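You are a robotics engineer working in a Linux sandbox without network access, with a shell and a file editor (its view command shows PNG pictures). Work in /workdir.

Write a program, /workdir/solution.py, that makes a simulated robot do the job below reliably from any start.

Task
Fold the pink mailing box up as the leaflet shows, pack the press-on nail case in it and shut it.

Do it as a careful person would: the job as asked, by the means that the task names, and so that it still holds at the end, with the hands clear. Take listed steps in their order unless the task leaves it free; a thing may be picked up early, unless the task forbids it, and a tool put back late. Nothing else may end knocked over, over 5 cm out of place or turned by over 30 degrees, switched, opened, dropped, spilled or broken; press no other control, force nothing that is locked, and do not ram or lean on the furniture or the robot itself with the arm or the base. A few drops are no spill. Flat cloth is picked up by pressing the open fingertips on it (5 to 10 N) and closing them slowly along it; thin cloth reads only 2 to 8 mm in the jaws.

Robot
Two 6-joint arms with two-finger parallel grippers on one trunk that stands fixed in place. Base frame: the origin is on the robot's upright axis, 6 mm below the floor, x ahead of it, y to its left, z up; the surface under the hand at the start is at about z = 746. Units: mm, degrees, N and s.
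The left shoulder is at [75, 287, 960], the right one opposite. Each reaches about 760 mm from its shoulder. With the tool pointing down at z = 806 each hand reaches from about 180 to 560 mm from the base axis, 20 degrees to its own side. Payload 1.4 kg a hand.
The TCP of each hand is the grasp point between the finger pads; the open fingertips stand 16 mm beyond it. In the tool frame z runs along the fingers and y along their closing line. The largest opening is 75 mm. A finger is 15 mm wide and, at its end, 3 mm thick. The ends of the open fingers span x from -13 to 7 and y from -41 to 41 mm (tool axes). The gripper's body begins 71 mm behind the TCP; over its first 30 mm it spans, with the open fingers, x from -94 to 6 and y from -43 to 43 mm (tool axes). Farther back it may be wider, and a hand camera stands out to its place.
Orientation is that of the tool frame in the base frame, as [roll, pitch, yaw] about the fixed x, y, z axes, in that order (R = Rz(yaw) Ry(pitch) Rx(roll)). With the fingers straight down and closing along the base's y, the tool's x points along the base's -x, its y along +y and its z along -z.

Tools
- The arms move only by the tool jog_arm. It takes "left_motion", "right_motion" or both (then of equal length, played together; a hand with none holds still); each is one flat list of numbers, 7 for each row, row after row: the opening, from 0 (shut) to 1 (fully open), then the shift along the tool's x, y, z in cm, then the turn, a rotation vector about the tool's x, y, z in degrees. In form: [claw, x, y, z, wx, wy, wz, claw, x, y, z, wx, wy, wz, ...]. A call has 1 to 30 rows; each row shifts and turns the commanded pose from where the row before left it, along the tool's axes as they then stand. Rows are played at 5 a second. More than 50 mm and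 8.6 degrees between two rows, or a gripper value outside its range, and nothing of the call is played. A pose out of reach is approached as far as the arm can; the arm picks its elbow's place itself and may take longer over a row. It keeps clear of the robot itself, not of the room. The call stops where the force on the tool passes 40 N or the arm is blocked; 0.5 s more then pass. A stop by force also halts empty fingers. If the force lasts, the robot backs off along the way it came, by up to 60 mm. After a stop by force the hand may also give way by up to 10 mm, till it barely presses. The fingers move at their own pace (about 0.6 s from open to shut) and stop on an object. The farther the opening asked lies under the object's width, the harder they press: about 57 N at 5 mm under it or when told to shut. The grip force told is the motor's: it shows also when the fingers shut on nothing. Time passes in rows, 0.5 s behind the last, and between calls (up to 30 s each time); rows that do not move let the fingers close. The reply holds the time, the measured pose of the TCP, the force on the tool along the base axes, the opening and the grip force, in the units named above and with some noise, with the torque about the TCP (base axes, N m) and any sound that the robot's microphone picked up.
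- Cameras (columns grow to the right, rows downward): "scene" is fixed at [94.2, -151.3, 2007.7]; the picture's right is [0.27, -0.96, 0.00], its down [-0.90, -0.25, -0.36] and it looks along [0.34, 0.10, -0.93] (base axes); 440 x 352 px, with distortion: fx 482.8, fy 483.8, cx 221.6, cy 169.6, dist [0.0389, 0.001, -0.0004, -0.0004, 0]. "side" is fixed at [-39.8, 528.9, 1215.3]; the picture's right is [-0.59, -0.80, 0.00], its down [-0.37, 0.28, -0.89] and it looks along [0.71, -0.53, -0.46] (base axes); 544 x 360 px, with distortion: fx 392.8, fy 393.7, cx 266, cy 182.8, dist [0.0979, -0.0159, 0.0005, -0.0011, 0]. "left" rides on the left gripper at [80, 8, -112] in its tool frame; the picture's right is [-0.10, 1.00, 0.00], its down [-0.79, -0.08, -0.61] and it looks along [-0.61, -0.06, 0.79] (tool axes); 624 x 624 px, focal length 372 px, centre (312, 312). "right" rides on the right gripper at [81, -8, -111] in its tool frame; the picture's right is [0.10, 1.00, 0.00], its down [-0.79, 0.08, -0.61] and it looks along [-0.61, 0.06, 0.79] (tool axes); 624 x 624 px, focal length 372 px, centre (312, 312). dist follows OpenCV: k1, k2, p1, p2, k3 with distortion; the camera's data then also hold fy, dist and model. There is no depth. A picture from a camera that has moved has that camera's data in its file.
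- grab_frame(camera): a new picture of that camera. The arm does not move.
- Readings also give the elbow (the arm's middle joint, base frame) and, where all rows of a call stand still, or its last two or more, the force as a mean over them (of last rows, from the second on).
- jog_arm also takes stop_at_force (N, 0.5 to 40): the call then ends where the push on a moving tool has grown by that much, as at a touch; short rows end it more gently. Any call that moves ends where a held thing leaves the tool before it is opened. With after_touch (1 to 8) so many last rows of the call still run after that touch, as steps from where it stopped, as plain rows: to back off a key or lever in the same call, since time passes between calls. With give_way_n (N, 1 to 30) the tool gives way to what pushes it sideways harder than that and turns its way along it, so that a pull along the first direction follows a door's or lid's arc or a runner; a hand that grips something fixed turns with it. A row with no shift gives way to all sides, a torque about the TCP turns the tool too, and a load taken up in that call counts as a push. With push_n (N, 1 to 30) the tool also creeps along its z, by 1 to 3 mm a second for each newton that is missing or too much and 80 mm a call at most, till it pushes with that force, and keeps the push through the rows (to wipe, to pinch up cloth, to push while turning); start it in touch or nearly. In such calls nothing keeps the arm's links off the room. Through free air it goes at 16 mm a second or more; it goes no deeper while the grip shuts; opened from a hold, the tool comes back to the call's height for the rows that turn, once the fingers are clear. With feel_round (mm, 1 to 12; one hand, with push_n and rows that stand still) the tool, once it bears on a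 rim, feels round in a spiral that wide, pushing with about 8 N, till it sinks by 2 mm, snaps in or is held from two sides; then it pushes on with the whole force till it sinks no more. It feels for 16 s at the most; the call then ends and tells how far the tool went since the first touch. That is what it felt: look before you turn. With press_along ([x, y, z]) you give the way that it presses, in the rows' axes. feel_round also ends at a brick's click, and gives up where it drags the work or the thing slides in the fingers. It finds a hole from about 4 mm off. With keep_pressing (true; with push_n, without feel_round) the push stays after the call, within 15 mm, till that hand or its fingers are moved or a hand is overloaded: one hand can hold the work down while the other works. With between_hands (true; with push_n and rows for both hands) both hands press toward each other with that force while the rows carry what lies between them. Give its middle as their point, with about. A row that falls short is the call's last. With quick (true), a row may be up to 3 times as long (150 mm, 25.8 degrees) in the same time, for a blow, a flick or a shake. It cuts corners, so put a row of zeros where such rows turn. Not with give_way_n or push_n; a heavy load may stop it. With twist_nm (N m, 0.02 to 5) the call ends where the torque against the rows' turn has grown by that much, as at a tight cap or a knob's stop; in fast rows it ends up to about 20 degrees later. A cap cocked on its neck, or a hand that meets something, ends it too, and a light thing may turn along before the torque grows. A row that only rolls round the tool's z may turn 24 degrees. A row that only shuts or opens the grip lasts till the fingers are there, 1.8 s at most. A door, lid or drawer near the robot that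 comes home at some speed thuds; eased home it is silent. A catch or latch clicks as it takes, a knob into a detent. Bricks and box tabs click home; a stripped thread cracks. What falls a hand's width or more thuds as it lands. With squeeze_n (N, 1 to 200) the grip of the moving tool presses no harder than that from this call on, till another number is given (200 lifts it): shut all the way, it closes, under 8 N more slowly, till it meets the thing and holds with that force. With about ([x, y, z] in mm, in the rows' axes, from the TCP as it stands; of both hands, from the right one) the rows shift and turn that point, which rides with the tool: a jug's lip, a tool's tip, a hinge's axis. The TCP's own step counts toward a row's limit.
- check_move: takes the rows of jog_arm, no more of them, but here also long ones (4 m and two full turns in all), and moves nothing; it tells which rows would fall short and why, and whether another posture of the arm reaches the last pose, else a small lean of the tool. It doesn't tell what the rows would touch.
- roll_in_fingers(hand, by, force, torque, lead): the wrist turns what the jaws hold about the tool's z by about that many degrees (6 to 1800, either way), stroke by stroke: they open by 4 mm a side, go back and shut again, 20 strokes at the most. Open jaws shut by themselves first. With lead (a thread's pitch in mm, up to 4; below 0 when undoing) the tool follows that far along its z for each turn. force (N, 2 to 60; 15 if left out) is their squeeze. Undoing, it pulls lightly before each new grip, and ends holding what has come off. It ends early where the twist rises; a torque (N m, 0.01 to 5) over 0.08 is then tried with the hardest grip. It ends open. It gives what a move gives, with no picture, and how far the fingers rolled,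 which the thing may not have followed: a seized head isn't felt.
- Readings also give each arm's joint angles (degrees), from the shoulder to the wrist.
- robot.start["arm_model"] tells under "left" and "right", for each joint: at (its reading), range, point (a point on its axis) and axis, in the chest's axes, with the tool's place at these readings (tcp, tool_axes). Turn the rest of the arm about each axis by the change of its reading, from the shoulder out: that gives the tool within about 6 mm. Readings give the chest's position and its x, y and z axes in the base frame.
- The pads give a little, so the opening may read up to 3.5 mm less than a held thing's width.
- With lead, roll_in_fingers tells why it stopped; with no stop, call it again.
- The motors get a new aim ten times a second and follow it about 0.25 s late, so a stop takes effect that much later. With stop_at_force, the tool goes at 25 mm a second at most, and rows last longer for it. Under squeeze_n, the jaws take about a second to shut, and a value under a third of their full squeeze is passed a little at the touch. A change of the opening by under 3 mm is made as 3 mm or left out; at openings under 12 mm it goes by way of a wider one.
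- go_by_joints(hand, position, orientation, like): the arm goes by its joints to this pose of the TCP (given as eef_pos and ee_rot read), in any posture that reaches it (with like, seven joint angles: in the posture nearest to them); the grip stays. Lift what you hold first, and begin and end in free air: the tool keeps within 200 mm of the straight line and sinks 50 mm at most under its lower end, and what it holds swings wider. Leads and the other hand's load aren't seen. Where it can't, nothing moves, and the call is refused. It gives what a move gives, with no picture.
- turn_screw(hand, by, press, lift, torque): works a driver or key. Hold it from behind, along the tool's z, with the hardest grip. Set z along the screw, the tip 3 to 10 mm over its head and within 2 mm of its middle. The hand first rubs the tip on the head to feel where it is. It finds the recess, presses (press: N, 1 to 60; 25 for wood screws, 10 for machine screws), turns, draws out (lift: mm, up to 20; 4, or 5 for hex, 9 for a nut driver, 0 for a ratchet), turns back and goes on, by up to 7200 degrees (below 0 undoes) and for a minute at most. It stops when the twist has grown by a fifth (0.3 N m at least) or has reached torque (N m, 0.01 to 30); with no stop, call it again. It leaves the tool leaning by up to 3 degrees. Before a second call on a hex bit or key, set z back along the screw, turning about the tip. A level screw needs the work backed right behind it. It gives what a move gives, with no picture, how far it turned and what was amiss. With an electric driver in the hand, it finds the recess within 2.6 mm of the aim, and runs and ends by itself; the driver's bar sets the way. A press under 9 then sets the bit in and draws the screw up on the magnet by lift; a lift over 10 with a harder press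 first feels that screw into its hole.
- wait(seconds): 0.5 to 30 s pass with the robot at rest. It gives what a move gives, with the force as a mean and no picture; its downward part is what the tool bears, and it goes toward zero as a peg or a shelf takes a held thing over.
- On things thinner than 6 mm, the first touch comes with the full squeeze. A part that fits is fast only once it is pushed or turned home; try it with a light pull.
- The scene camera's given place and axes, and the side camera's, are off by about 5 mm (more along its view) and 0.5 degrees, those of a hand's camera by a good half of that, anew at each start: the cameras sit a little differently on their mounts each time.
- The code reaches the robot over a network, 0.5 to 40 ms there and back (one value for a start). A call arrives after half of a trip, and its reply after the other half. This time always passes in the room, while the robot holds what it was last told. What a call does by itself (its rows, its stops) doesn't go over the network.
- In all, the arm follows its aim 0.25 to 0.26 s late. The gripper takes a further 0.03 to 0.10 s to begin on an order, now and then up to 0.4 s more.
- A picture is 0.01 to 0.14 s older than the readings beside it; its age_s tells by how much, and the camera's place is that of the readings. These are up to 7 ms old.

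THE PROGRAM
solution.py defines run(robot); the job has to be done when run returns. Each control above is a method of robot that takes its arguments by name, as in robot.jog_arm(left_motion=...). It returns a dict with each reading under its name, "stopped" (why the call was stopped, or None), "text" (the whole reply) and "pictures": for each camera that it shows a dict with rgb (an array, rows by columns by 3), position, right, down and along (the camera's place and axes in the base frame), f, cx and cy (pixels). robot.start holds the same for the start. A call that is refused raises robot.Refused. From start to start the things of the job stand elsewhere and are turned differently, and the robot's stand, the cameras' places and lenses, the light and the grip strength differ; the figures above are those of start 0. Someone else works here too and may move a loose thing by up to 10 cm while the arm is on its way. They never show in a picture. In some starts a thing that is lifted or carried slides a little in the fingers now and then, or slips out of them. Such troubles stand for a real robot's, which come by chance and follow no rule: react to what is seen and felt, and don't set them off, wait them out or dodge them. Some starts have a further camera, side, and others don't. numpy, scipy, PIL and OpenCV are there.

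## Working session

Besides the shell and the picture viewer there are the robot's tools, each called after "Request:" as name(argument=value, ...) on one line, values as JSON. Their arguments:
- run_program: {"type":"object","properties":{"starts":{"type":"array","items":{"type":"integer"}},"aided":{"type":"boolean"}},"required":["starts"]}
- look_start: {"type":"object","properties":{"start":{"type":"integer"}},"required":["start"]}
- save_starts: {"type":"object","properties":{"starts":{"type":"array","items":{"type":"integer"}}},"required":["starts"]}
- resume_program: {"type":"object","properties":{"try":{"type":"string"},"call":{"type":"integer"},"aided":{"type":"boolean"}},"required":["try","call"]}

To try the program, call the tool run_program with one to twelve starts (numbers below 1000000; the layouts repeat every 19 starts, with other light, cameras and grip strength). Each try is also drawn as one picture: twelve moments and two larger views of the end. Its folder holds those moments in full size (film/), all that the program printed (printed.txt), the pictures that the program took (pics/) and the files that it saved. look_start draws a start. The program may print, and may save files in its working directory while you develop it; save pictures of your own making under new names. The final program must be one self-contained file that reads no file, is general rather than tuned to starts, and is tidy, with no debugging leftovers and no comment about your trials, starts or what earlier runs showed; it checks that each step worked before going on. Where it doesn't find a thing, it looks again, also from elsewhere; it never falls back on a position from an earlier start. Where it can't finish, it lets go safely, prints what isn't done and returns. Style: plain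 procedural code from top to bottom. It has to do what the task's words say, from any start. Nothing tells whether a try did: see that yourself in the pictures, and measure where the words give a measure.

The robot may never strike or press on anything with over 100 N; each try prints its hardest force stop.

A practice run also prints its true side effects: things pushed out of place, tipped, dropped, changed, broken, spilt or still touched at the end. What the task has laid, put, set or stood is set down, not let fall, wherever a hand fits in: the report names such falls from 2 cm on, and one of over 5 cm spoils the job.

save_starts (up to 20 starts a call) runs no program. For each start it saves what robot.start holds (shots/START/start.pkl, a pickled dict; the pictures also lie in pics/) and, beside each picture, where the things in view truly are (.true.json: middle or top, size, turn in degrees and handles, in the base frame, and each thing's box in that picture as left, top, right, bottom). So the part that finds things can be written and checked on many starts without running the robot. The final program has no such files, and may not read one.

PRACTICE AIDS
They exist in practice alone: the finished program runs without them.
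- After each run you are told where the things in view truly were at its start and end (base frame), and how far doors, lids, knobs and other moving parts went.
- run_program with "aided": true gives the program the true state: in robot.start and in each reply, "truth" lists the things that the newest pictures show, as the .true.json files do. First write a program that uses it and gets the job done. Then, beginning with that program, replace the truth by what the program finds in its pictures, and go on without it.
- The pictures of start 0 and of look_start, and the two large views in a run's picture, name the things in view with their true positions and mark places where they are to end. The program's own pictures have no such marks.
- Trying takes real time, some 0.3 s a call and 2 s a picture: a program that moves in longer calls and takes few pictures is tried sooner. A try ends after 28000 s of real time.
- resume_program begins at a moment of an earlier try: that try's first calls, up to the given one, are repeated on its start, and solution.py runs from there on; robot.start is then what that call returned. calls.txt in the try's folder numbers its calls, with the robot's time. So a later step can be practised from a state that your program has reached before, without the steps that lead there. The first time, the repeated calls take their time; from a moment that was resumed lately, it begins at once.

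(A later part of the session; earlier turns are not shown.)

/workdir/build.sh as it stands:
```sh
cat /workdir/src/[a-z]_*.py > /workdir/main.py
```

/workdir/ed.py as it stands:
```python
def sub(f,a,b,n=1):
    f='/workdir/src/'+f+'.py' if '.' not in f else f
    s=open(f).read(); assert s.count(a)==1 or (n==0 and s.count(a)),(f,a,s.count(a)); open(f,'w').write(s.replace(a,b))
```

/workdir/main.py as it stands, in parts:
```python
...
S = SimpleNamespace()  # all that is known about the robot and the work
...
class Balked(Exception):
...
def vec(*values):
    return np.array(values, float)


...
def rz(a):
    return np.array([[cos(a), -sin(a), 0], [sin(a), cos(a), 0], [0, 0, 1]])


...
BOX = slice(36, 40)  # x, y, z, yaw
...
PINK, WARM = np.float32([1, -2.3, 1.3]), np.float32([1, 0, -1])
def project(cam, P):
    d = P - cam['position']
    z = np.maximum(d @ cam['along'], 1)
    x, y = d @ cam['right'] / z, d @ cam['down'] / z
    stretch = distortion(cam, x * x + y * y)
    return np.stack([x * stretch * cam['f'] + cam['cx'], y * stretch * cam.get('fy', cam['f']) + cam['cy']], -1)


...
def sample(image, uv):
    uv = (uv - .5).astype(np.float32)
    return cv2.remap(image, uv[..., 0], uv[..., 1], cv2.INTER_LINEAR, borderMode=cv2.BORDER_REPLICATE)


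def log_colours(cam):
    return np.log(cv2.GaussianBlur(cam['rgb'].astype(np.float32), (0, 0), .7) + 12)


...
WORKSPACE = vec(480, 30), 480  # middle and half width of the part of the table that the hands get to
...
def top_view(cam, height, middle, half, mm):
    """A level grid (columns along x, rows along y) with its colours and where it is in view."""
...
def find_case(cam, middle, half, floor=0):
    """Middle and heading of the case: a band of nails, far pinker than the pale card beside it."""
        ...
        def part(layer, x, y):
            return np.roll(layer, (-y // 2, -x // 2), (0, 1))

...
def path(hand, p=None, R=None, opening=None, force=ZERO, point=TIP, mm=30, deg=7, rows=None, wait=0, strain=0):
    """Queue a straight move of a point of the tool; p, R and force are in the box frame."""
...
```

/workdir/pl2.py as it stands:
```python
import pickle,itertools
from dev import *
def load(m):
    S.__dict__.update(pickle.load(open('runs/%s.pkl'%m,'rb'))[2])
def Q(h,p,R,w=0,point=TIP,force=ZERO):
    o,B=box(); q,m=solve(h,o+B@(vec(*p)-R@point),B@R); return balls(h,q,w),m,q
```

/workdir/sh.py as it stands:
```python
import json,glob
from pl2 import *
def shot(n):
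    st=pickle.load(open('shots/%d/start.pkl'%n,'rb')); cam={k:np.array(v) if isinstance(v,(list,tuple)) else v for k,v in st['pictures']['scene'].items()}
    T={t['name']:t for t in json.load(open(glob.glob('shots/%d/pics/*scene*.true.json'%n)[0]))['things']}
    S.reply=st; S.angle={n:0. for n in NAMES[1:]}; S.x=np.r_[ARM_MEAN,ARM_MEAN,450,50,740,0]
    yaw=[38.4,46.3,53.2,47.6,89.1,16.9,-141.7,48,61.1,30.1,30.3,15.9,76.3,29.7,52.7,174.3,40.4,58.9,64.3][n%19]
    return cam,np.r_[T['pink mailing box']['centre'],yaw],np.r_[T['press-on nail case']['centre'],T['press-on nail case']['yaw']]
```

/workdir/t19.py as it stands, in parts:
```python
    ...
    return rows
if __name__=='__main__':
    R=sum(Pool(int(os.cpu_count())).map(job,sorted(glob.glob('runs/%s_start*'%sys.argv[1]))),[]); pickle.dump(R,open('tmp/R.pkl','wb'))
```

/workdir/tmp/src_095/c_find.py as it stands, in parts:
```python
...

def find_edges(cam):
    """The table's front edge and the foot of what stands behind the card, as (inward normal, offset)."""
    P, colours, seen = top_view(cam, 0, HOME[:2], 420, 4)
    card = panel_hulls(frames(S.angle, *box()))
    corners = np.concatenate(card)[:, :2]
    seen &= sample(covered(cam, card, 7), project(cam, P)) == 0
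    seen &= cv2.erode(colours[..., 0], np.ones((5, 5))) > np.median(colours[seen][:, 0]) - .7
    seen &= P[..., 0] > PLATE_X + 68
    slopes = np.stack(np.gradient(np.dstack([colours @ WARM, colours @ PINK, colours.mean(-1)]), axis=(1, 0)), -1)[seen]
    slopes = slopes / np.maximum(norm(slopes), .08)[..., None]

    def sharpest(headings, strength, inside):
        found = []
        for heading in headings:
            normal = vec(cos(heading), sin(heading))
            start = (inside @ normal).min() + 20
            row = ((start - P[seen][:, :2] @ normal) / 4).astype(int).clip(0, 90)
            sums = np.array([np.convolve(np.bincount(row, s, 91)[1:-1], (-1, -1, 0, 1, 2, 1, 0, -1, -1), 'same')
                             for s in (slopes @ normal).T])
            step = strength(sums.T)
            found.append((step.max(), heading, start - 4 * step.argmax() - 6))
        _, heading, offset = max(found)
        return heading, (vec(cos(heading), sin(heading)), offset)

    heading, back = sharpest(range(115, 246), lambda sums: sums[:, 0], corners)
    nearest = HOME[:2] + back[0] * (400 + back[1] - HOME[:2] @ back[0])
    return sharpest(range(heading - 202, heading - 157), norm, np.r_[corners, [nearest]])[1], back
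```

View /workdir/tmp/a.png

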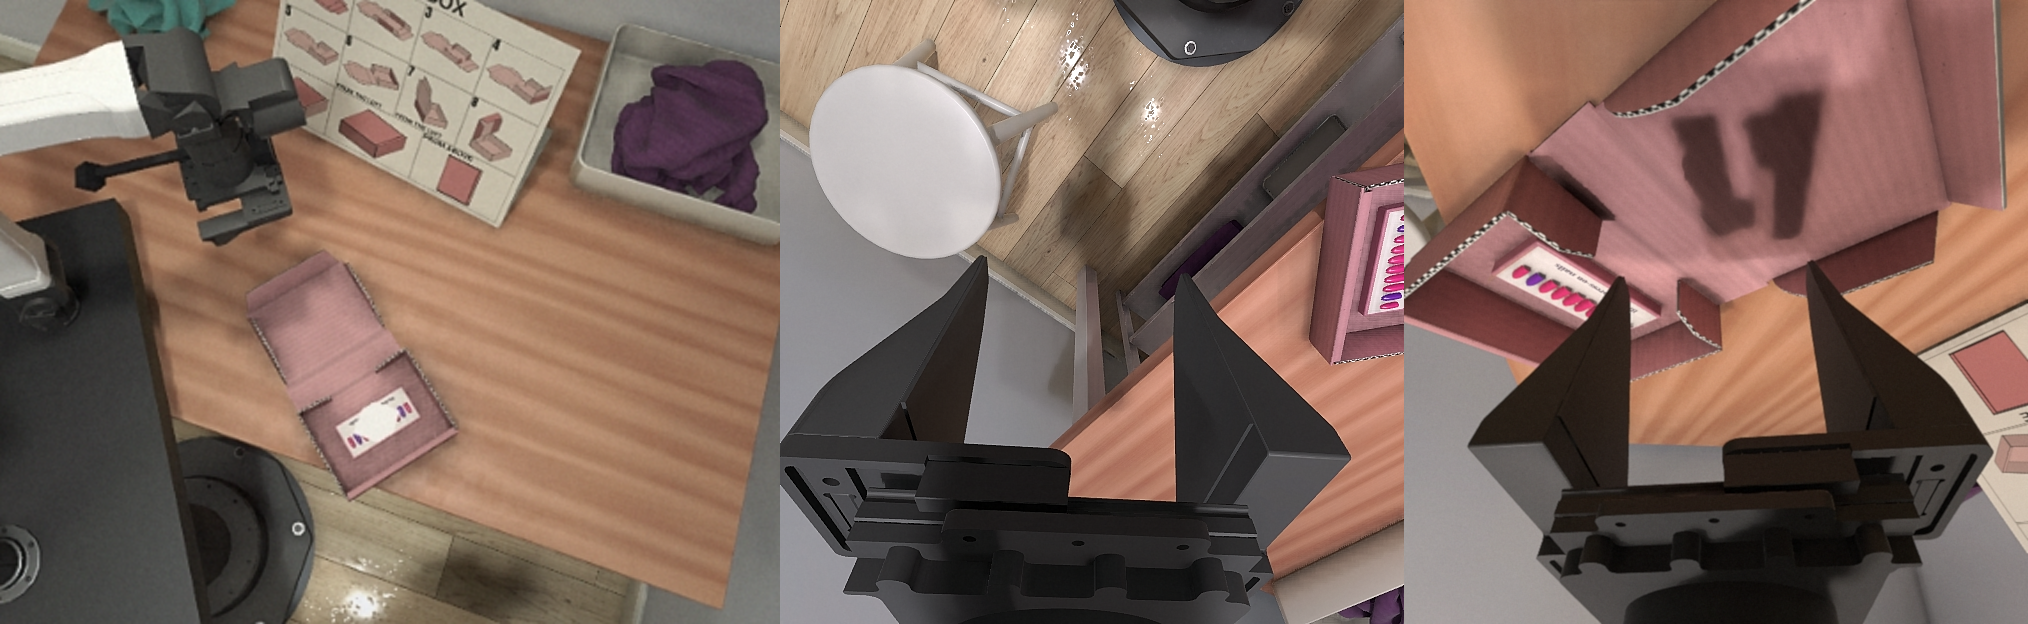

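```bash
cd /workdir; cat t7.py; cat runs/095_start42/pics/493_scene.json; ls runs | tail -30 | tr '\n' ' '; ls runs/095_start42 runs/094_start28 | head -40; nproc
```

```text
from sh import *
import time
S.dev=Dev(); ims=[]
X,Y=np.meshgrid(np.arange(950,50,-5),np.arange(650,-480,-5),indexing='ij')
for n in range(39):
    cam,b,c=shot(n); S.cov=np.eye(40); t=time.time()
    ok=find_box(cam,*WORKSPACE); s1=S.dev.score; e=S.x[BOX]-b; e[3]=wrap(e[3])
    k=find_case(cam,*WORKSPACE); s2=S.dev.score
    E=find_edges(cam)
    cam2=dict(cam); cam2['rgb']=cam['rgb'].copy(); u,v=project(cam,c[:3]).astype(int); cam2['rgb'][v-28:v+28,u-28:u+28]=128; find_case(cam2,*WORKSPACE)
    print(n,'%.2f'%s1,e[[0,1,3]].round(),'| %.2f (%.2f)'%(s2,S.dev.score),None if k is None else np.r_[k[:2]-c[:2],wrap(k[2]-c[3])].round(),'|',*['%.0f %.0f'%(atan2(*a[::-1]),d) for a,d in E])
    im=sample(cam['rgb'],project(cam,np.stack([X,Y,X*0+740],-1)))[...,::-1].copy()
    for a,d in E: im[abs(X*a[0]+Y*a[1]-d)<3]=(0,255,0)
    ims.append(im)
ims+=[ims[0]*0]*3
cv2.imwrite('tmp/a.png',np.vstack([np.hstack(ims[i:i+7]) for i in range(0,42,7)])); print(time.time()-t)
{"position": [397.3, -103.3, 1854.3], "right": [0.9602, -0.2792, 0.0], "down": [-0.2668, -0.9174, -0.2953], "along": [0.0825, 0.2836, -0.9554], "f": 440.2, "cx": 221.6, "cy": 169.6, "fy": 441.1, "dist": [0.0389, 0.001, -0.0004, -0.0004, 0], "model": "radial", "age_s": 0.031}092_start3 092_start4 092_start5 092_start7 093_start10 093_start11 093_start12 093_start13 093_start14 093_start17 093_start34 093_start35 093_start37 093_start9 094_start19 094_start20 094_start22 094_start25 094_start27 094_start28 094_start30 094_start37 095_start40 095_start42 095_start43 095_start45 095_start48 095_start50 095_start53 095_start54 runs/094_start28:
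calls.txt
dev.txt
film
film.png
log.pkl
look007.jpg
look007.pkl
look010.jpg
look010.pkl
look012.jpg
look012.pkl
look014.jpg
look014.pkl
look016.jpg
look016.pkl
look019.jpg
look019.pkl
look022.jpg
look022.pkl
look024.jpg
look024.pkl
look026.jpg
look026.pkl
look028.jpg
look028.pkl
look030.jpg
look030.pkl
look035.jpg
look035.pkl
look045.jpg
look045.pkl
look053.jpg
look053.pkl
look060.jpg
look060.pkl
look063.jpg
look063.pkl
look068.jpg
look068.pkl
2
```

```bash
cd /workdir; cat sh.py; cat > t23.py <<'E'
from sh import *
import glob,json,time
S.dev=Dev()
cam,b,c=shot(0)
import main
main.hand_hulls=lambda h:[]
def load(f):
    cam={k:np.array(v) if isinstance(v,list) else v for k,v in json.load(open(f[:-4]+'.json')).items()}; cam['rgb']=cv2.imread(f)[...,::-1].copy(); return cam
if __name__=='__main__':
    fs=sorted(glob.glob('shots/*/pics/000_scene.png'))
    for d in sorted(glob.glob('runs/09[0-9]_*')):
        g=sorted(glob.glob(d+'/pics/*scene.png')); fs+=g[-2:]+g[:1]
    S.x[BOX][2]=740
    out=[]
    for f in fs:
        cam=load(f); k=find_case(cam,*WORKSPACE); s=S.dev.score
        if k is None: out.append((s,0,f,cv2.resize(cam['rgb'],(120,120)))); continue
        u,v=project(cam,vec(*k[:2],753)).astype(int); crop=cv2.getRectSubPix(cam['rgb'],(60,60),(float(u),float(v)))
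        cam['rgb'][max(0,v-28):v+28,max(0,u-28):u+28]=128; find_case(cam,*WORKSPACE)
        out.append((s,S.dev.score,f,cv2.resize(crop,(120,120))))
    out.sort(key=lambda o:o[0])
    print(len(out)); print(' '.join('%.2f'%o[0] for o in out[:50])); print(' '.join('%.2f'%s for s in sorted(o[1] for o in out)[-50:]))
    print([o[2] for o in out[:12]])
    ims=[]
    for o in out[:48]:
        im=o[3][...,::-1].copy(); cv2.putText(im,'%.2f'%o[0],(2,12),0,.45,(0,255,0)); ims.append(im)
    cv2.imwrite('tmp/a.png',np.vstack([np.hstack(ims[i:i+12]) for i in range(0,48,12)]))
E
time python3 t23.py
```

```text
import json,glob
from pl2 import *
def shot(n):
    st=pickle.load(open('shots/%d/start.pkl'%n,'rb')); cam={k:np.array(v) if isinstance(v,(list,tuple)) else v for k,v in st['pictures']['scene'].items()}
    T={t['name']:t for t in json.load(open(glob.glob('shots/%d/pics/*scene*.true.json'%n)[0]))['things']}
    S.reply=st; S.angle={n:0. for n in NAMES[1:]}; S.x=np.r_[ARM_MEAN,ARM_MEAN,450,50,740,0]
    yaw=[38.4,46.3,53.2,47.6,89.1,16.9,-141.7,48,61.1,30.1,30.3,15.9,76.3,29.7,52.7,174.3,40.4,58.9,64.3][n%19]
    return cam,np.r_[T['pink mailing box']['centre'],yaw],np.r_[T['press-on nail case']['centre'],T['press-on nail case']['yaw']]
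147
0.35 0.36 0.37 0.37 0.38 0.39 0.45 0.46 0.47 0.52 0.56 0.58 0.64 0.65 0.65 0.67 0.68 0.70 0.70 0.70 0.70 0.70 0.71 0.71 0.72 0.72 0.72 0.72 0.73 0.74 0.74 0.74 0.75 0.75 0.76 0.76 0.76 0.77 0.77 0.77 
0.48 0.48 0.48 0.49 0.49 0.49 0.49 0.50 0.51 0.51 0.52 0.52 0.52 0.52 0.52 0.53 0.53 0.54 0.55 0.55 0.55 0.55 0.55 0.55 0.55 0.55 0.55 0.55 0.56 0.56 0.56 0.56 0.57 0.57 0.57 0.57 0.57 0.57 0.57 0.58 
['runs/095_start42/pics/493_scene.png', 'runs/095_start42/pics/489_scene.png', 'shots/16/pics/000_scene.png', 'runs/092_start16/pics/000_scene.png', 'runs/094_start30/pics/431_scene.png', 'runs/092_st
real	3m14.898s
user	2m33.710s
sys	1m2.960s
```

View /workdir/tmp/a.png

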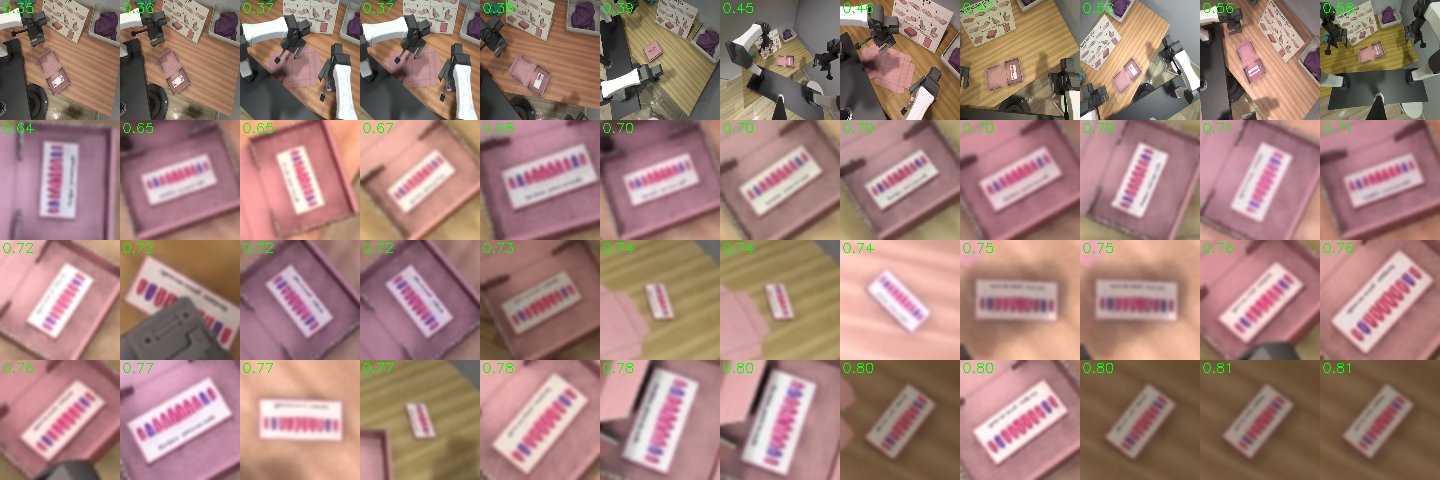

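```bash
cd /workdir; cat > t24.py <<'E'
from t23 import *
import sys
S.x[BOX][2]=738
ims=[]
for f in sys.argv[1:]:
    cam=load(f); k=find_case(cam,*WORKSPACE); print(f,'%.2f'%S.dev.score,k)
    im=cam['rgb'][...,::-1].copy()
    if k is not None:
        P=vec(*k[:2],751)+np.array([(-56,-27,0),(56,-27,0),(56,27,0),(-56,27,0)])@rz(k[2]).T
        cv2.polylines(im,[project(cam,P).astype(np.int32)],True,(0,255,0))
    ims.append(cv2.resize(im,(500,500)))
cv2.imwrite('tmp/a.png',np.hstack(ims))
E
python3 t24.py runs/095_start42/pics/495_right.png runs/095_start42/pics/497_right.png $(ls runs/095_start42/pics/*.png | sed -n '/4[3-4][0-9]_/p' | grep -v scene | tail -2); ls runs/095_start42/pics/4[3-5]*png
```

```text
runs/095_start42/pics/495_right.png 0.91 [ 422.1 -153.2  328. ]
runs/095_start42/pics/497_right.png 0.17 None
runs/095_start42/pics/443_right.png 0.91 [ 422.3 -154.3  327. ]
runs/095_start42/pics/447_left.png 0.85 [420.5  21.4  12. ]
runs/095_start42/pics/431_right.png
runs/095_start42/pics/434_scene.png
runs/095_start42/pics/436_right.png
runs/095_start42/pics/441_scene.png
runs/095_start42/pics/443_right.png
runs/095_start42/pics/445_scene.png
runs/095_start42/pics/447_left.png
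runs/095_start42/pics/449_scene.png
runs/095_start42/pics/451_right.png
runs/095_start42/pics/453_right.png
runs/095_start42/pics/456_scene.png
runs/095_start42/pics/458_left.png
```

View /workdir/tmp/a.png

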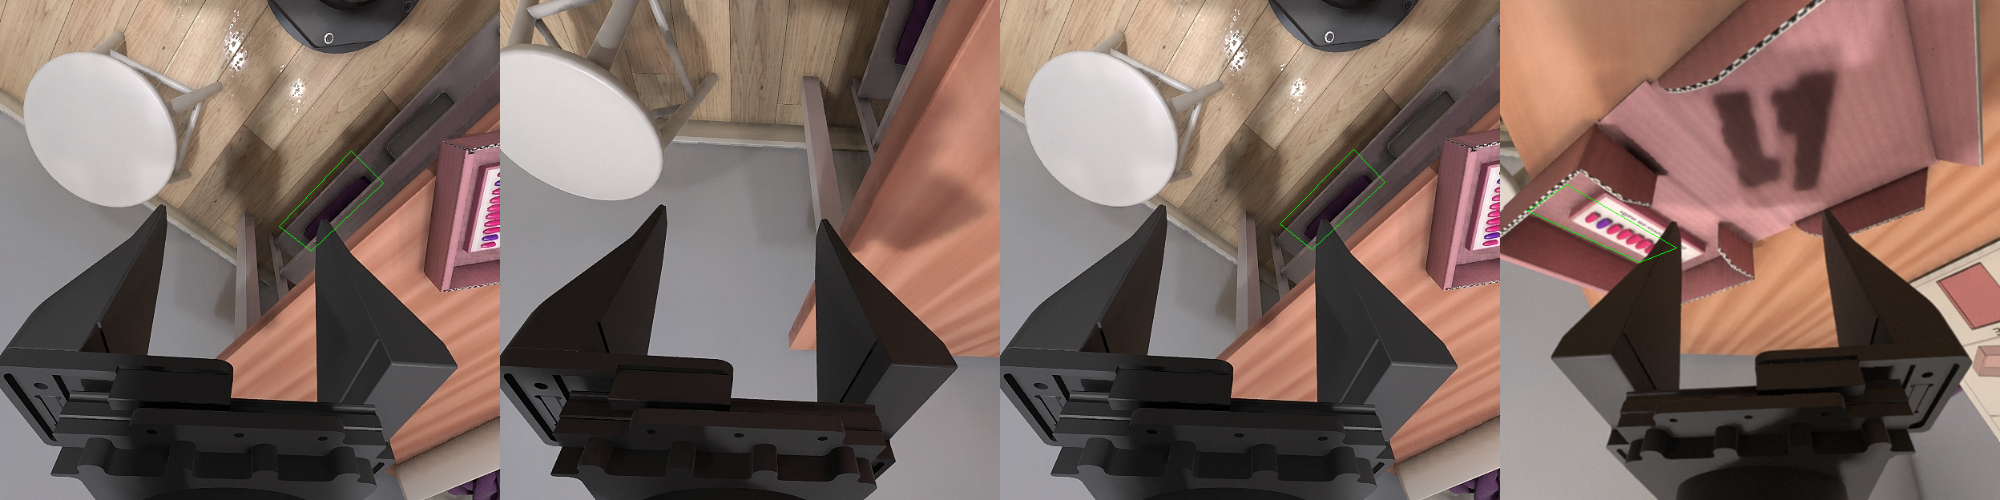

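```bash
cd /workdir; python3 - <<'E'
from ed import sub
sub('c_find','''def find_case(cam, middle, half, floor=0):
    """Middle and heading of the case: a band of nails, far pinker than the pale card beside it."""
    P, colours, seen = top_view(cam, floor + 13, middle, half, 2)
    layers, size = np.dstack([(colours @ PINK).clip(-.3, 1.2), colours @ WARM, seen]), len(P)
''','''def find_case(cam, middle, half):
    """Middle and heading of the case: a band of bright nails, far pinker than the pale card beside it."""
    P, colours, seen = top_view(cam, 13, middle, half, 2)
    for normal, offset in S.edges:
        seen &= P[..., :2] @ normal > offset - EDGE_DOUBT
    layers, size = np.dstack([(colours @ PINK).clip(-.3, 1.2), colours @ WARM, colours[..., 0], seen]), len(P)
'''.replace('''    for normal, offset in S.edges:
        seen &= P[..., :2] @ normal > offset - EDGE_DOUBT
''',''))
sub('c_find','pink, warm, shown = cv2.split','pink, warm, red, shown = cv2.split')
sub('c_find','''        _, score, _, uv = cv2.minMaxLoc(np.minimum(2''','''        contrasts += [(part(red, 0, 6) - part(red, 0, -14) + .6).clip(None, .6)]
        _, score, _, uv = cv2.minMaxLoc(np.minimum(2''')
E
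sh build.sh
cat > t25.py <<'E'
from t23 import *
import sys,os,random
S.x[BOX][2]=740
fs=[]
for d in sorted(glob.glob('runs/09[2-4]_*')):
    fs+=[f for f in sorted(glob.glob(d+'/pics/*t.png')) if not os.path.exists(d+'/look%s.pkl'%f.split('/')[-1][:3])]
fs+=['runs/095_start42/pics/495_right.png']
out=[]
for f in fs:
    cam=load(f); k=find_case(cam,*WORKSPACE); s=S.dev.score
    im=cam['rgb'][...,::-1].copy()
    if k is not None:
        P=vec(*k[:2],753)+np.array([(-56,-27,0),(56,-27,0),(56,27,0),(-56,27,0)])@rz(k[2]).T
        cv2.polylines(im,[project(cam,P).astype(np.int32)],True,(0,255,0),3)
    out.append((s,f,cv2.resize(im,(150,150),interpolation=cv2.INTER_AREA)))
out.sort(key=lambda o:o[0]); out=[o for o in out if o[0]>.35 or '000_' not in o[1]]
print(len(out)); print(' '.join('%.2f'%o[0] for o in out))
ims=[]
for o in out[:60]:
    im=o[2]; cv2.putText(im,'%.2f %s'%(o[0],o[1][6:8]+o[1][13:].replace('/pics','')[:8]),(2,12),0,.45,(0,255,0)); ims.append(im)
cv2.imwrite('tmp/a.png',np.vstack([np.hstack(ims[i:i+12]) for i in range(0,60,12)]))
E
time python3 t25.py
```

```text
Still running in the background as job /tmp/bash_jobs.1000/f92b8b99692f (pid 10755).
```

View /workdir/tmp/a.png

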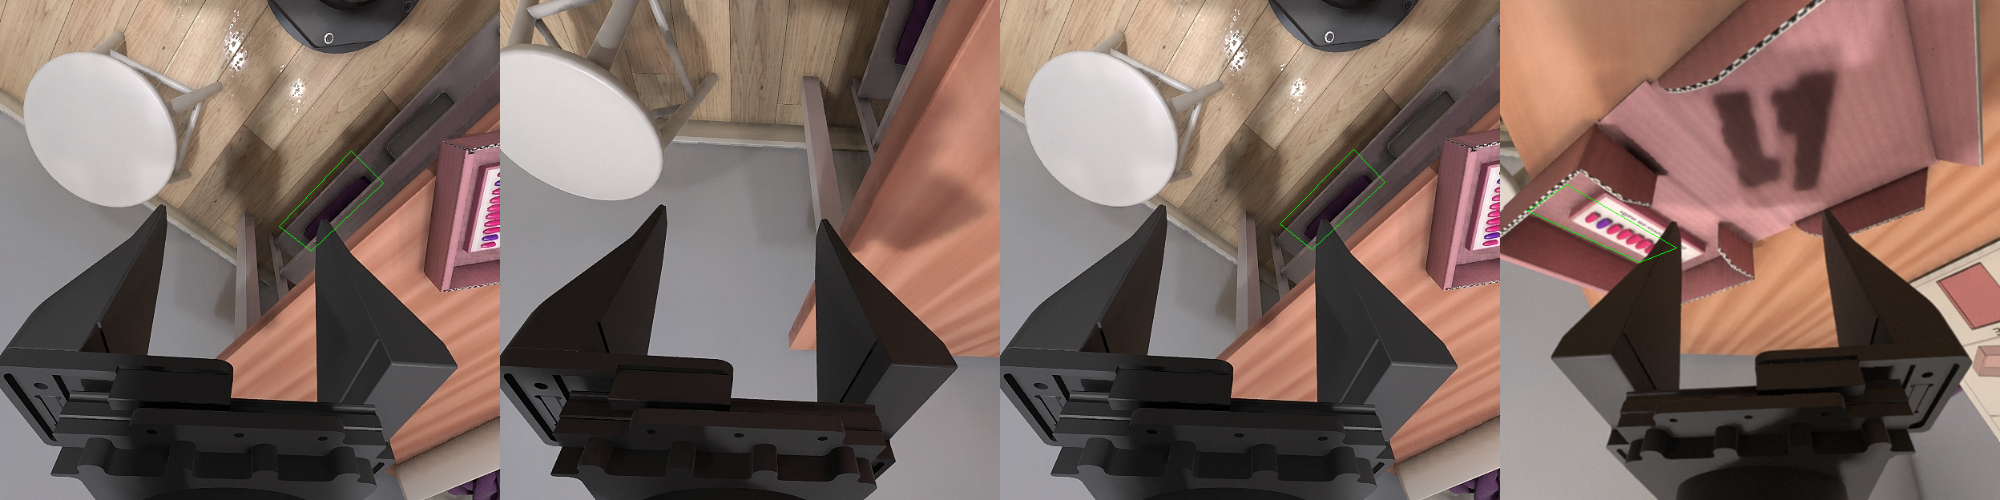

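```bash
cd /workdir; ls runs/094_start28/pics | tr '\n' ' ' | cut -c1-900; echo; ls runs/094_start28/pics/*png | wc -l; ls runs/094_start28/*.pkl | wc -l; ls runs/092_start3/*.pkl | wc -l; ls runs/092_start3/pics/*png | wc -l; ps aux | grep t25 | head -2
```

```text
000_left.json 000_left.png 000_right.json 000_right.png 000_scene.json 000_scene.png 000_side.json 000_side.png 005_scene.json 005_scene.png 007_right.json 007_right.png 011_left.json 011_left.png 014_left.json 014_left.png 017_left.json 017_left.png 019_left.json 019_left.png 023_left.json 023_left.png 027_right.json 027_right.png 030_right.json 030_right.png 033_right.json 033_right.png 036_right.json 036_right.png 038_right.json 038_right.png 042_scene.json 042_scene.png 044_left.json 044_left.png 057_left.json 057_left.png 067_left.json 067_left.png 076_left.json 076_left.png 080_right.json 080_right.png 086_right.json 086_right.png 090_left.json 090_left.png 104_left.json 104_left.png 107_left.json 107_left.png 119_left.json 119_left.png 132_left.json 132_left.png 141_left.json 141_left.png 155_left.json 155_left.png 158_right.json 158_right.png 163_left.json 163_left.png 166_left.j

96
106
109
100
agent    10999  0.0  0.0   4320  2648 ?        S    16:11   0:00 grep t25
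```

```bash
cd /workdir; kill -- -$(cat /tmp/bash_jobs.1000/f92b8b99692f/pid); cat > t25.py <<'E'
from t23 import *
import sys,os,random
cv2.setNumThreads(1)
S.x[BOX][2]=740
fs=[]
for d in sorted(glob.glob('runs/09[2-5]_*')):
    g=sorted(glob.glob(d+'/pics/*.png'))
    fs+=[f for i,f in enumerate(g) if f.endswith('t.png') and ('scene' in g[i-1] or 4<i<12)]
def one(f):
    cam=load(f); k=find_case(cam,cam['position'][:2]+cam['along'][:2]*150,260); s=S.dev.score
    im=cam['rgb'][...,::-1].copy()
    if k is not None:
        P=vec(*k[:2],753)+np.array([(-56,-27,0),(56,-27,0),(56,27,0),(-56,27,0)])@rz(k[2]).T
        cv2.polylines(im,[project(cam,P).astype(np.int32)],True,(0,255,0),3)
    return (s,f,cv2.resize(im,(150,150),interpolation=cv2.INTER_AREA))
from multiprocessing import Pool
out=Pool(2).map(one,fs)
out.sort(key=lambda o:o[0]); pickle.dump(out,open('tmp/t25.pkl','wb'))
print(len(out),np.histogram([o[0] for o in out],np.arange(0,1.3,.1))[0]); print([(round(o[0],2),o[1]) for o in out if '495_r' in o[1]])
ims=[]
for o in [o for o in out if o[0]>.55][:48]:
    im=o[2]; cv2.putText(im,'%.2f %s'%(o[0],o[1][6:8]+o[1][13:].replace('/pics','')[:8]),(2,12),0,.45,(0,255,0)); ims.append(im)
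cv2.imwrite('tmp/a.png',np.vstack([np.hstack(ims[i:i+12]) for i in range(0,48,12)]))
E
time python3 t25.py
```

```text
430 [ 0  2 98 80 47 39 42 18 27 36 32  9]
[(0.81, 'runs/095_start42/pics/495_right.png')]
real	0m40.442s
user	1m10.566s
sys	0m2.056s
```

View /workdir/tmp/a.png

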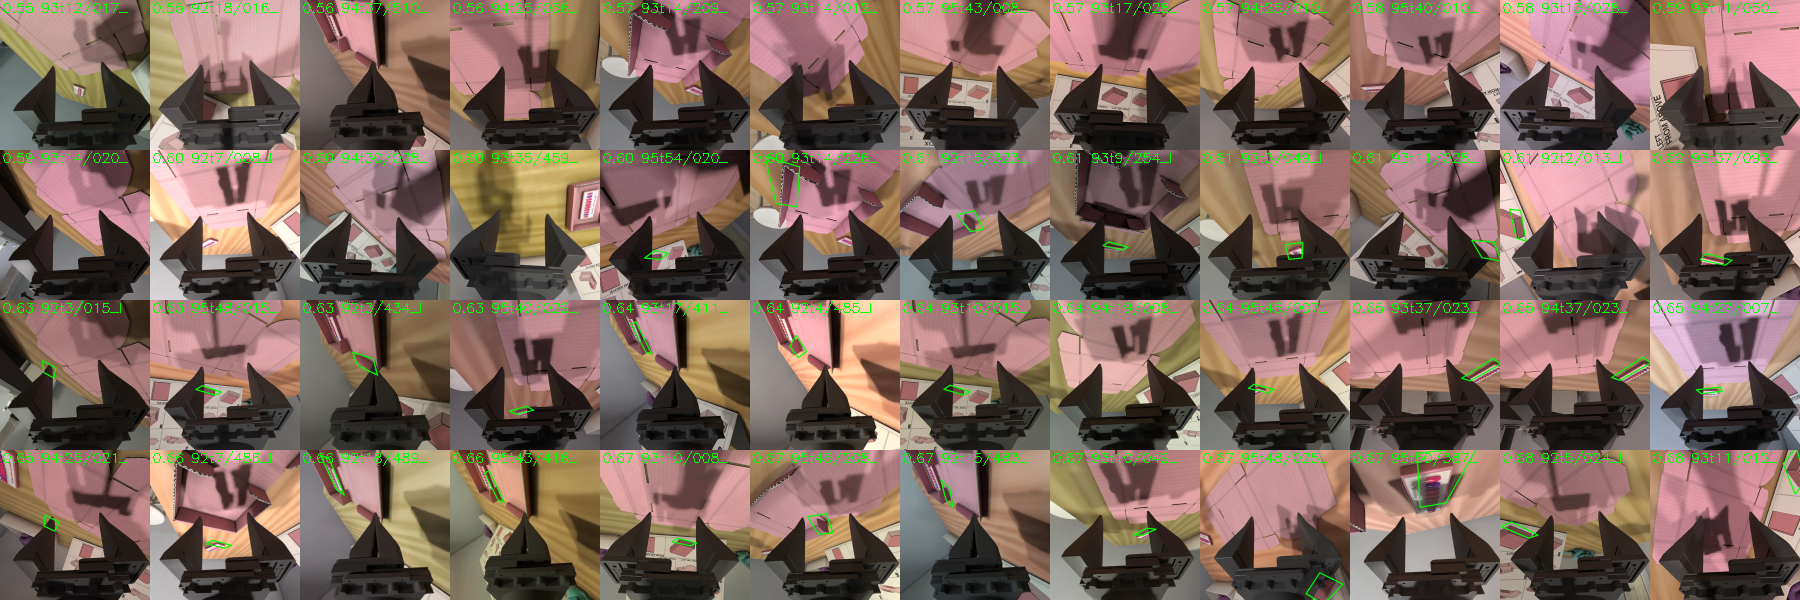

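```bash
cd /workdir; cat > t26.py <<'E'
from t23 import *
S.x[BOX][2]=740
out=pickle.load(open('tmp/t25.pkl','rb'))
def rect(cam,k,z):
    X,Y=np.meshgrid(np.arange(-70,71),np.arange(-45,46))
    P=vec(*k[:2],z)+np.stack([X,Y,0*X],-1)@rz(k[2]).T
    return sample(log_colours(cam),project(cam,P))
R=[]
for s,f,_ in out[-24:]:
    cam=load(f); k=find_case(cam,cam['position'][:2]+cam['along'][:2]*150,260); R.append(rect(cam,k,753))
Q=[]
for n in range(39):
    cam,b,c=shot(n); S.x[BOX][2]=b[2]-1.5; k=find_case(cam,c[:2],120)
    if k is not None: Q.append(rect(cam,k,b[2]+11.5))
im=lambda r:(np.exp(r)-12).clip(0,255).astype(np.uint8)[...,::-1]
M=np.median(Q,0); A=R+Q[:23]+[M]
cv2.imwrite('tmp/a.png',cv2.resize(np.vstack([np.hstack([im(r) for r in A[i:i+8]]) for i in range(0,48,8)]),None,fx=1.5,fy=1.5))
np.set_printoptions(precision=2)
for nm,w in (('pink',PINK),('warm',WARM),('green',vec(0,1,0))):
    print(nm,'x',(M@w)[51,70::3]); print(nm,'y',(M@w)[9:84:3,60:80].mean(1))
E
python3 t26.py
```

```text
pink x [ 1.21  1.22  1.2   1.03  1.07  1.07  0.96  0.85  0.94  0.91  0.76  0.86  0.8   0.71  0.57  0.71  0.56  0.32  0.14 -0.02 -0.13 -0.11 -0.18 -0.23]
pink y [-0.11 -0.05  0.04  0.14  0.09  0.05  0.02  0.   -0.01  0.03  0.17  0.52  0.87  1.12  1.18  1.03  0.76  0.4   0.14  0.05  0.05  0.06 -0.07 -0.12 -0.17]
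warm x [ 0.43  0.43  0.43  0.4   0.43  0.44  0.4   0.36  0.36  0.3   0.16  0.05 -0.03  0.06  0.2   0.31  0.3   0.22  0.24  0.39  0.47  0.52  0.54  0.54]
warm y [0.45 0.44 0.42 0.3  0.17 0.1  0.08 0.07 0.06 0.09 0.15 0.28 0.39 0.43 0.43 0.4  0.34 0.24 0.14 0.14 0.17 0.32 0.44 0.46 0.46]
green x [4.59 4.58 4.58 4.68 4.65 4.62 4.71 4.8  4.68 4.73 4.86 4.7  4.66 4.84 4.94 4.8  4.93 5.14 5.08 4.94 4.91 4.94 4.98 5.01]
green y [4.94 4.9  4.87 4.98 5.24 5.34 5.3  5.35 5.42 5.41 5.32 5.02 4.74 4.61 4.6  4.68 4.84 5.1  5.34 5.4  5.27 5.03 4.95 4.97 4.99]
```

View /workdir/tmp/a.png

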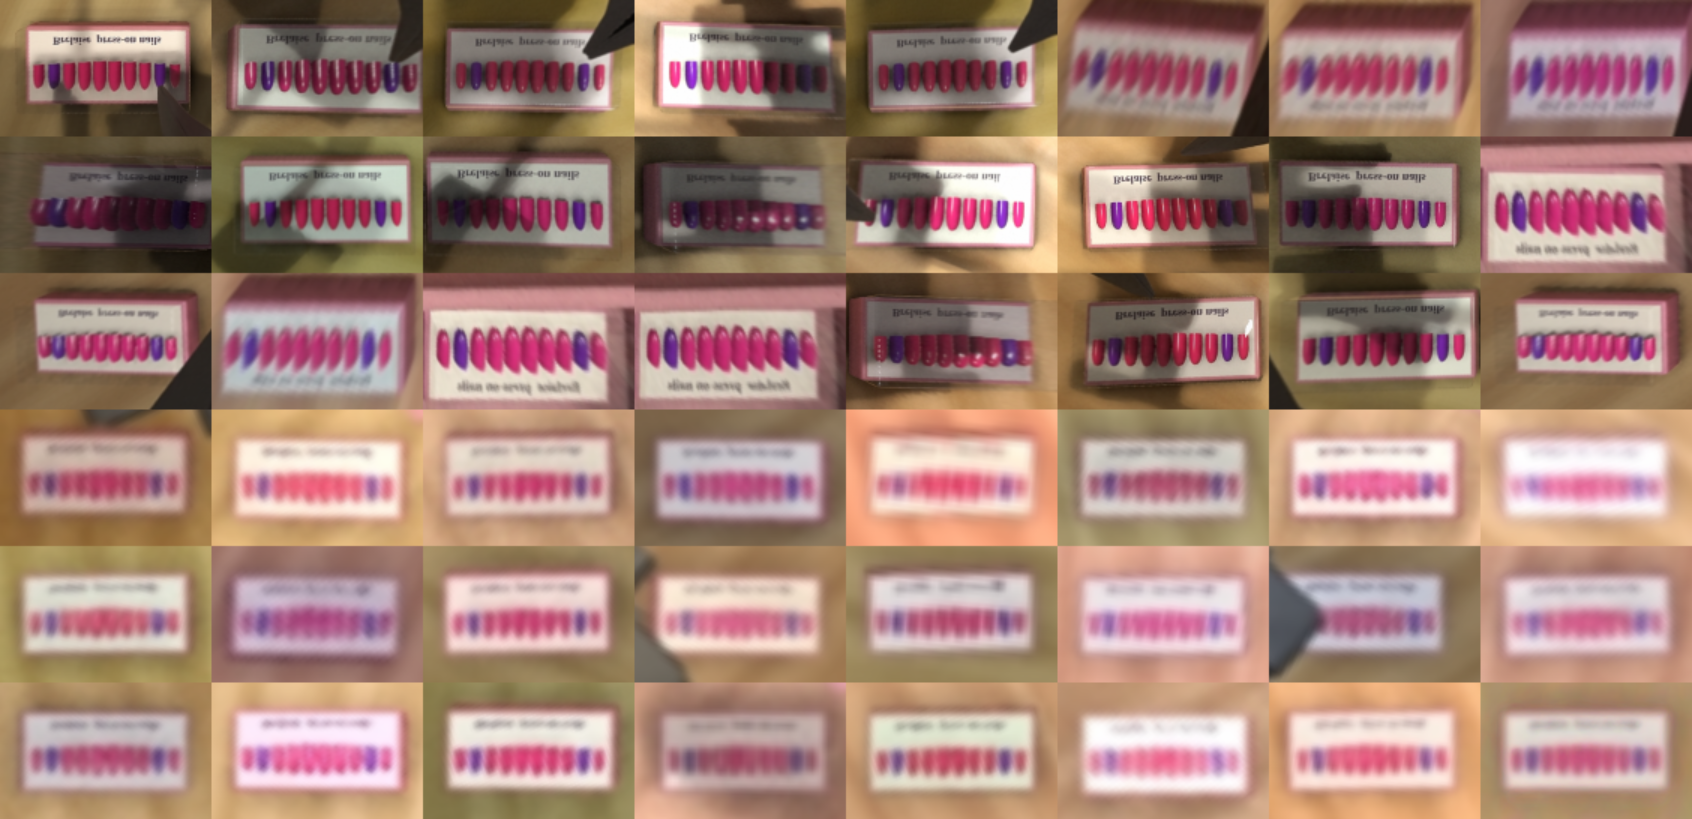

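```bash
cd /workdir; python3 - <<'E'
import re
s=open('src/c_find.py').read()
a=s.index('def find_case'); b=s.index('def find_edges')
s=s[:a]+'''def find_case(cam, middle, half):
    """Middle and heading of the case: a band of red nails with a violet one near each end, on a pale card."""
    P, colours, seen = top_view(cam, 13, middle, half, 2)
    layers, size = np.dstack([(colours @ PINK).clip(-.3, 1.2), colours @ WARM, seen]), len(P)

    def best_at(yaw):
        turn = cv2.getRotationMatrix2D((size // 2, size // 2), float(yaw), 1)
        turned = cv2.blur(cv2.warpAffine(layers, turn, (size, size)), (3, 7))
        pink, warm, shown = cv2.split(cv2.blur(turned, (15, 1)))
        coolest = cv2.erode(turned[..., 1], np.ones((1, 9)))

        def part(layer, x, y):
            return np.roll(layer, (-y // 2, -x // 2), (0, 1))

        band = {x: (part(pink, x, 2) + part(pink, x, 10)) / 2 + part(shown, x, 6) - 1 for x in (-32, 0, 32)}
        contrasts = [band[x] - part(pink, x, y) for x in band for y in (-14, 26)]
        contrasts += [band[x] - part(pink, 2 * x, 6) + .1 for x in (-32, 32)]
        hues = [part(warm, x, -36) - part(warm, x, -16) + .2 for x in (-36, 36)]
        hues += [part(warm, 0, 6) - part(warm, 0, -14)]
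        hues += [np.maximum(*(part(warm, x // 3, 6) - part(coolest, x, 6) for x in (-36, 36)))]
        contrasts += list(np.minimum(hues, .6))
        _, score, _, uv = cv2.minMaxLoc(np.minimum(3 * np.min(contrasts, 0), .6) + np.mean(contrasts, 0))
        return (score, *(P[0, 0, :2] + 2 * cv2.invertAffineTransform(turn) @ [*uv, 1]), yaw)

    rough = max(map(best_at, range(0, 360, 10)))[-1]
    score, *pose = max(map(best_at, range(rough - 6, rough + 7)))
    S.dev.score = score  #dev
    return vec(*pose) if score > .5 else None


'''+s[b:]
open('src/c_find.py','w').write(s)
E
sh build.sh; cat > t27.py <<'E'
from t23 import *
import sys
cv2.setNumThreads(1)
S.x[BOX][2]=740
fs=sorted(glob.glob('shots/*/pics/000_scene.png'))
for d in sorted(glob.glob('runs/09[2-5]_*')):
    g=sorted(glob.glob(d+'/pics/*scene.png')); fs+=g[-2:]
    g=sorted(glob.glob(d+'/pics/*.png'))
    fs+=[f for i,f in enumerate(g) if f.endswith('t.png') and ('scene' in g[i-1] or 4<i<12)]
def one(f):
    cam=load(f); out=[]
    for i in range(2):
        k=find_case(cam,*WORKSPACE) if 'scene' in f else find_case(cam,cam['position'][:2]+cam['along'][:2]*150,260); s=S.dev.score
        if k is None: break
        X,Y=np.meshgrid(np.arange(-70,71,1.4),np.arange(-45,46,1.4))
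        uv=project(cam,vec(*k[:2],753)+np.stack([X,Y,0*X],-1)@rz(k[2]).T)
        out.append((s,f,sample(cam['rgb'],uv)[...,::-1].copy()))
        cv2.fillConvexPoly(cam['rgb'],cv2.convexHull(uv.reshape(-1,2).astype(np.int32)),(128,128,128))
    return out
from multiprocessing import Pool
out=sum(Pool(2).map(one,fs,4),[])
out.sort(key=lambda o:o[0]); pickle.dump(out,open('tmp/t25.pkl','wb'))
print(len(out),np.histogram([o[0] for o in out],np.arange(.5,1.6,.05))[0])
ims=[]
for o in [o for o in out if o[0]>float(sys.argv[1])][:162]:
    im=o[2]; cv2.putText(im,'%.2f%s'%(o[0],' s'*('scene' in o[1])),(2,12),0,.45,(0,255,0)); ims.append(im)
cv2.imwrite('tmp/a.png',np.vstack([np.hstack(ims[i:i+18]) for i in range(0,162,18)]))
E
time python3 t27.py .7
```

```text
425 [52 22 28 27 19 14 25 11  7 25 18 18 35 18 33 31 19 21  2  0  0]
real	2m43.010s
user	4m31.597s
sys	0m40.507s
```

View /workdir/tmp/a.png

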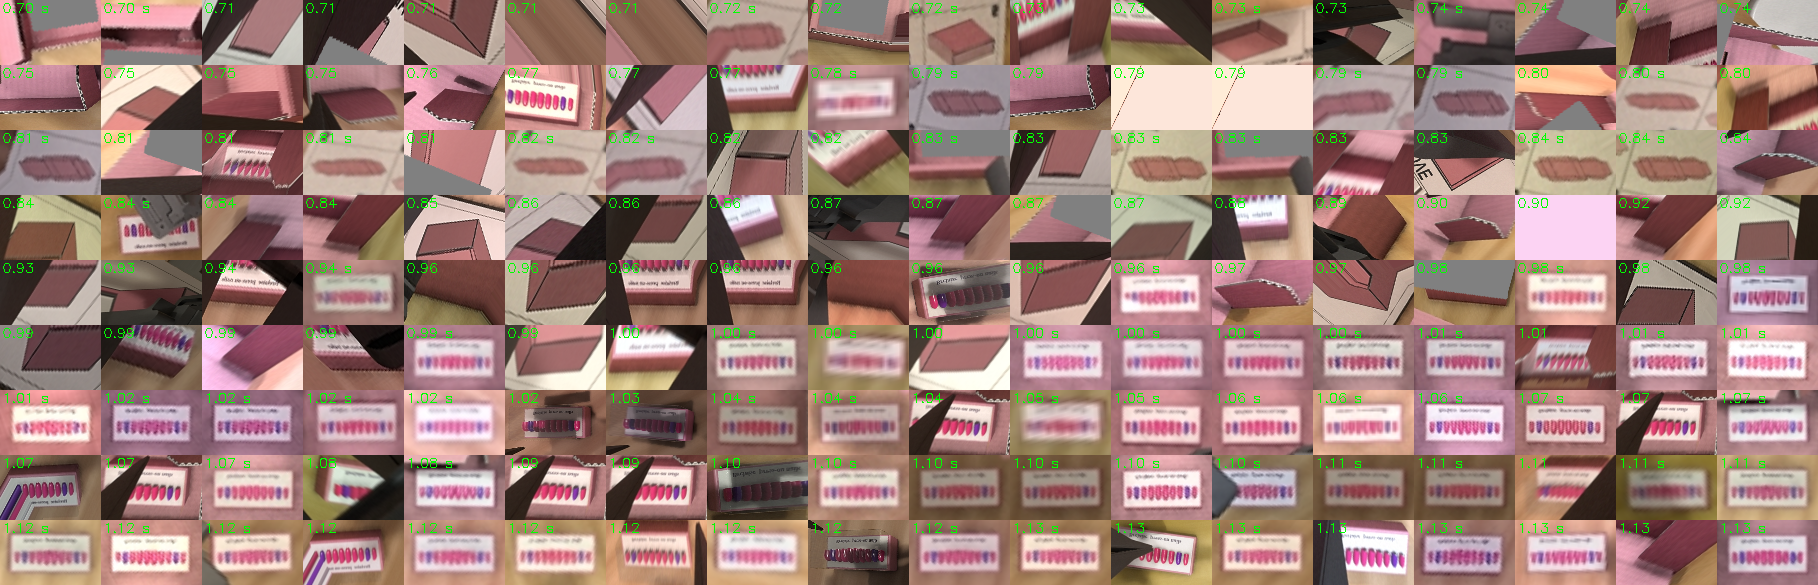

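```bash
cd /workdir; python3 - <<'E'
from ed import sub
sub('c_find',"colours @ WARM, seen]), len(P)","colours @ WARM, colours @ VIOLET, seen]), len(P)")
sub('c_find',"""        pink, warm, shown = cv2.split(cv2.blur(turned, (15, 1)))
        coolest = cv2.erode(turned[..., 1], np.ones((1, 9)))
""","""        pink, warm, violet, shown = cv2.split(cv2.blur(turned, (15, 1)))
        most_violet = cv2.dilate(turned[..., 2], np.ones((1, 9)))
""")
sub('c_find',"""        hues += [part(warm, 0, 6) - part(warm, 0, -14)]
        hues += [np.maximum(*(part(warm, x // 3, 6) - part(coolest, x, 6) for x in (-36, 36)))]
        contrasts += list(np.minimum(hues, .6))
        _, score, _, uv = cv2.minMaxLoc(np.minimum(3 * np.min(contrasts, 0), .6) + np.mean(contrasts, 0))
""","""        plain = np.maximum(part(violet, 0, 6), part(violet, 0, -14))
        hues += [part(most_violet, -36, 6) + part(most_violet, 36, 6) - 2 * plain - .1]
        contrasts += list(np.minimum(hues, .6))
        _, score, _, uv = cv2.minMaxLoc(np.minimum(2 * np.min(contrasts, 0), .4) + np.mean(contrasts, 0))
""")
sub('b_see',"""# Weights on log colours, both blind to shade: pink is about zero on wood and greys, warm is high on wood
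PINK, WARM = np.float32([1, -2.3, 1.3]), np.float32([1, 0, -1])""","""# Weights on log colours, all blind to shade: pink is about zero on wood and greys, warm is high on wood
PINK, WARM, VIOLET = np.float32([[1, -2.3, 1.3], [1, 0, -1], [-.5, -.5, 1]])""")
E
sh build.sh; time python3 t27.py .55
```

```text
241 [18 10  8  5  5 11 15 21 20 18 23 32 22 20 13  0  0  0  0  0  0]
real	3m1.950s
user	4m38.322s
sys	1m8.987s
```

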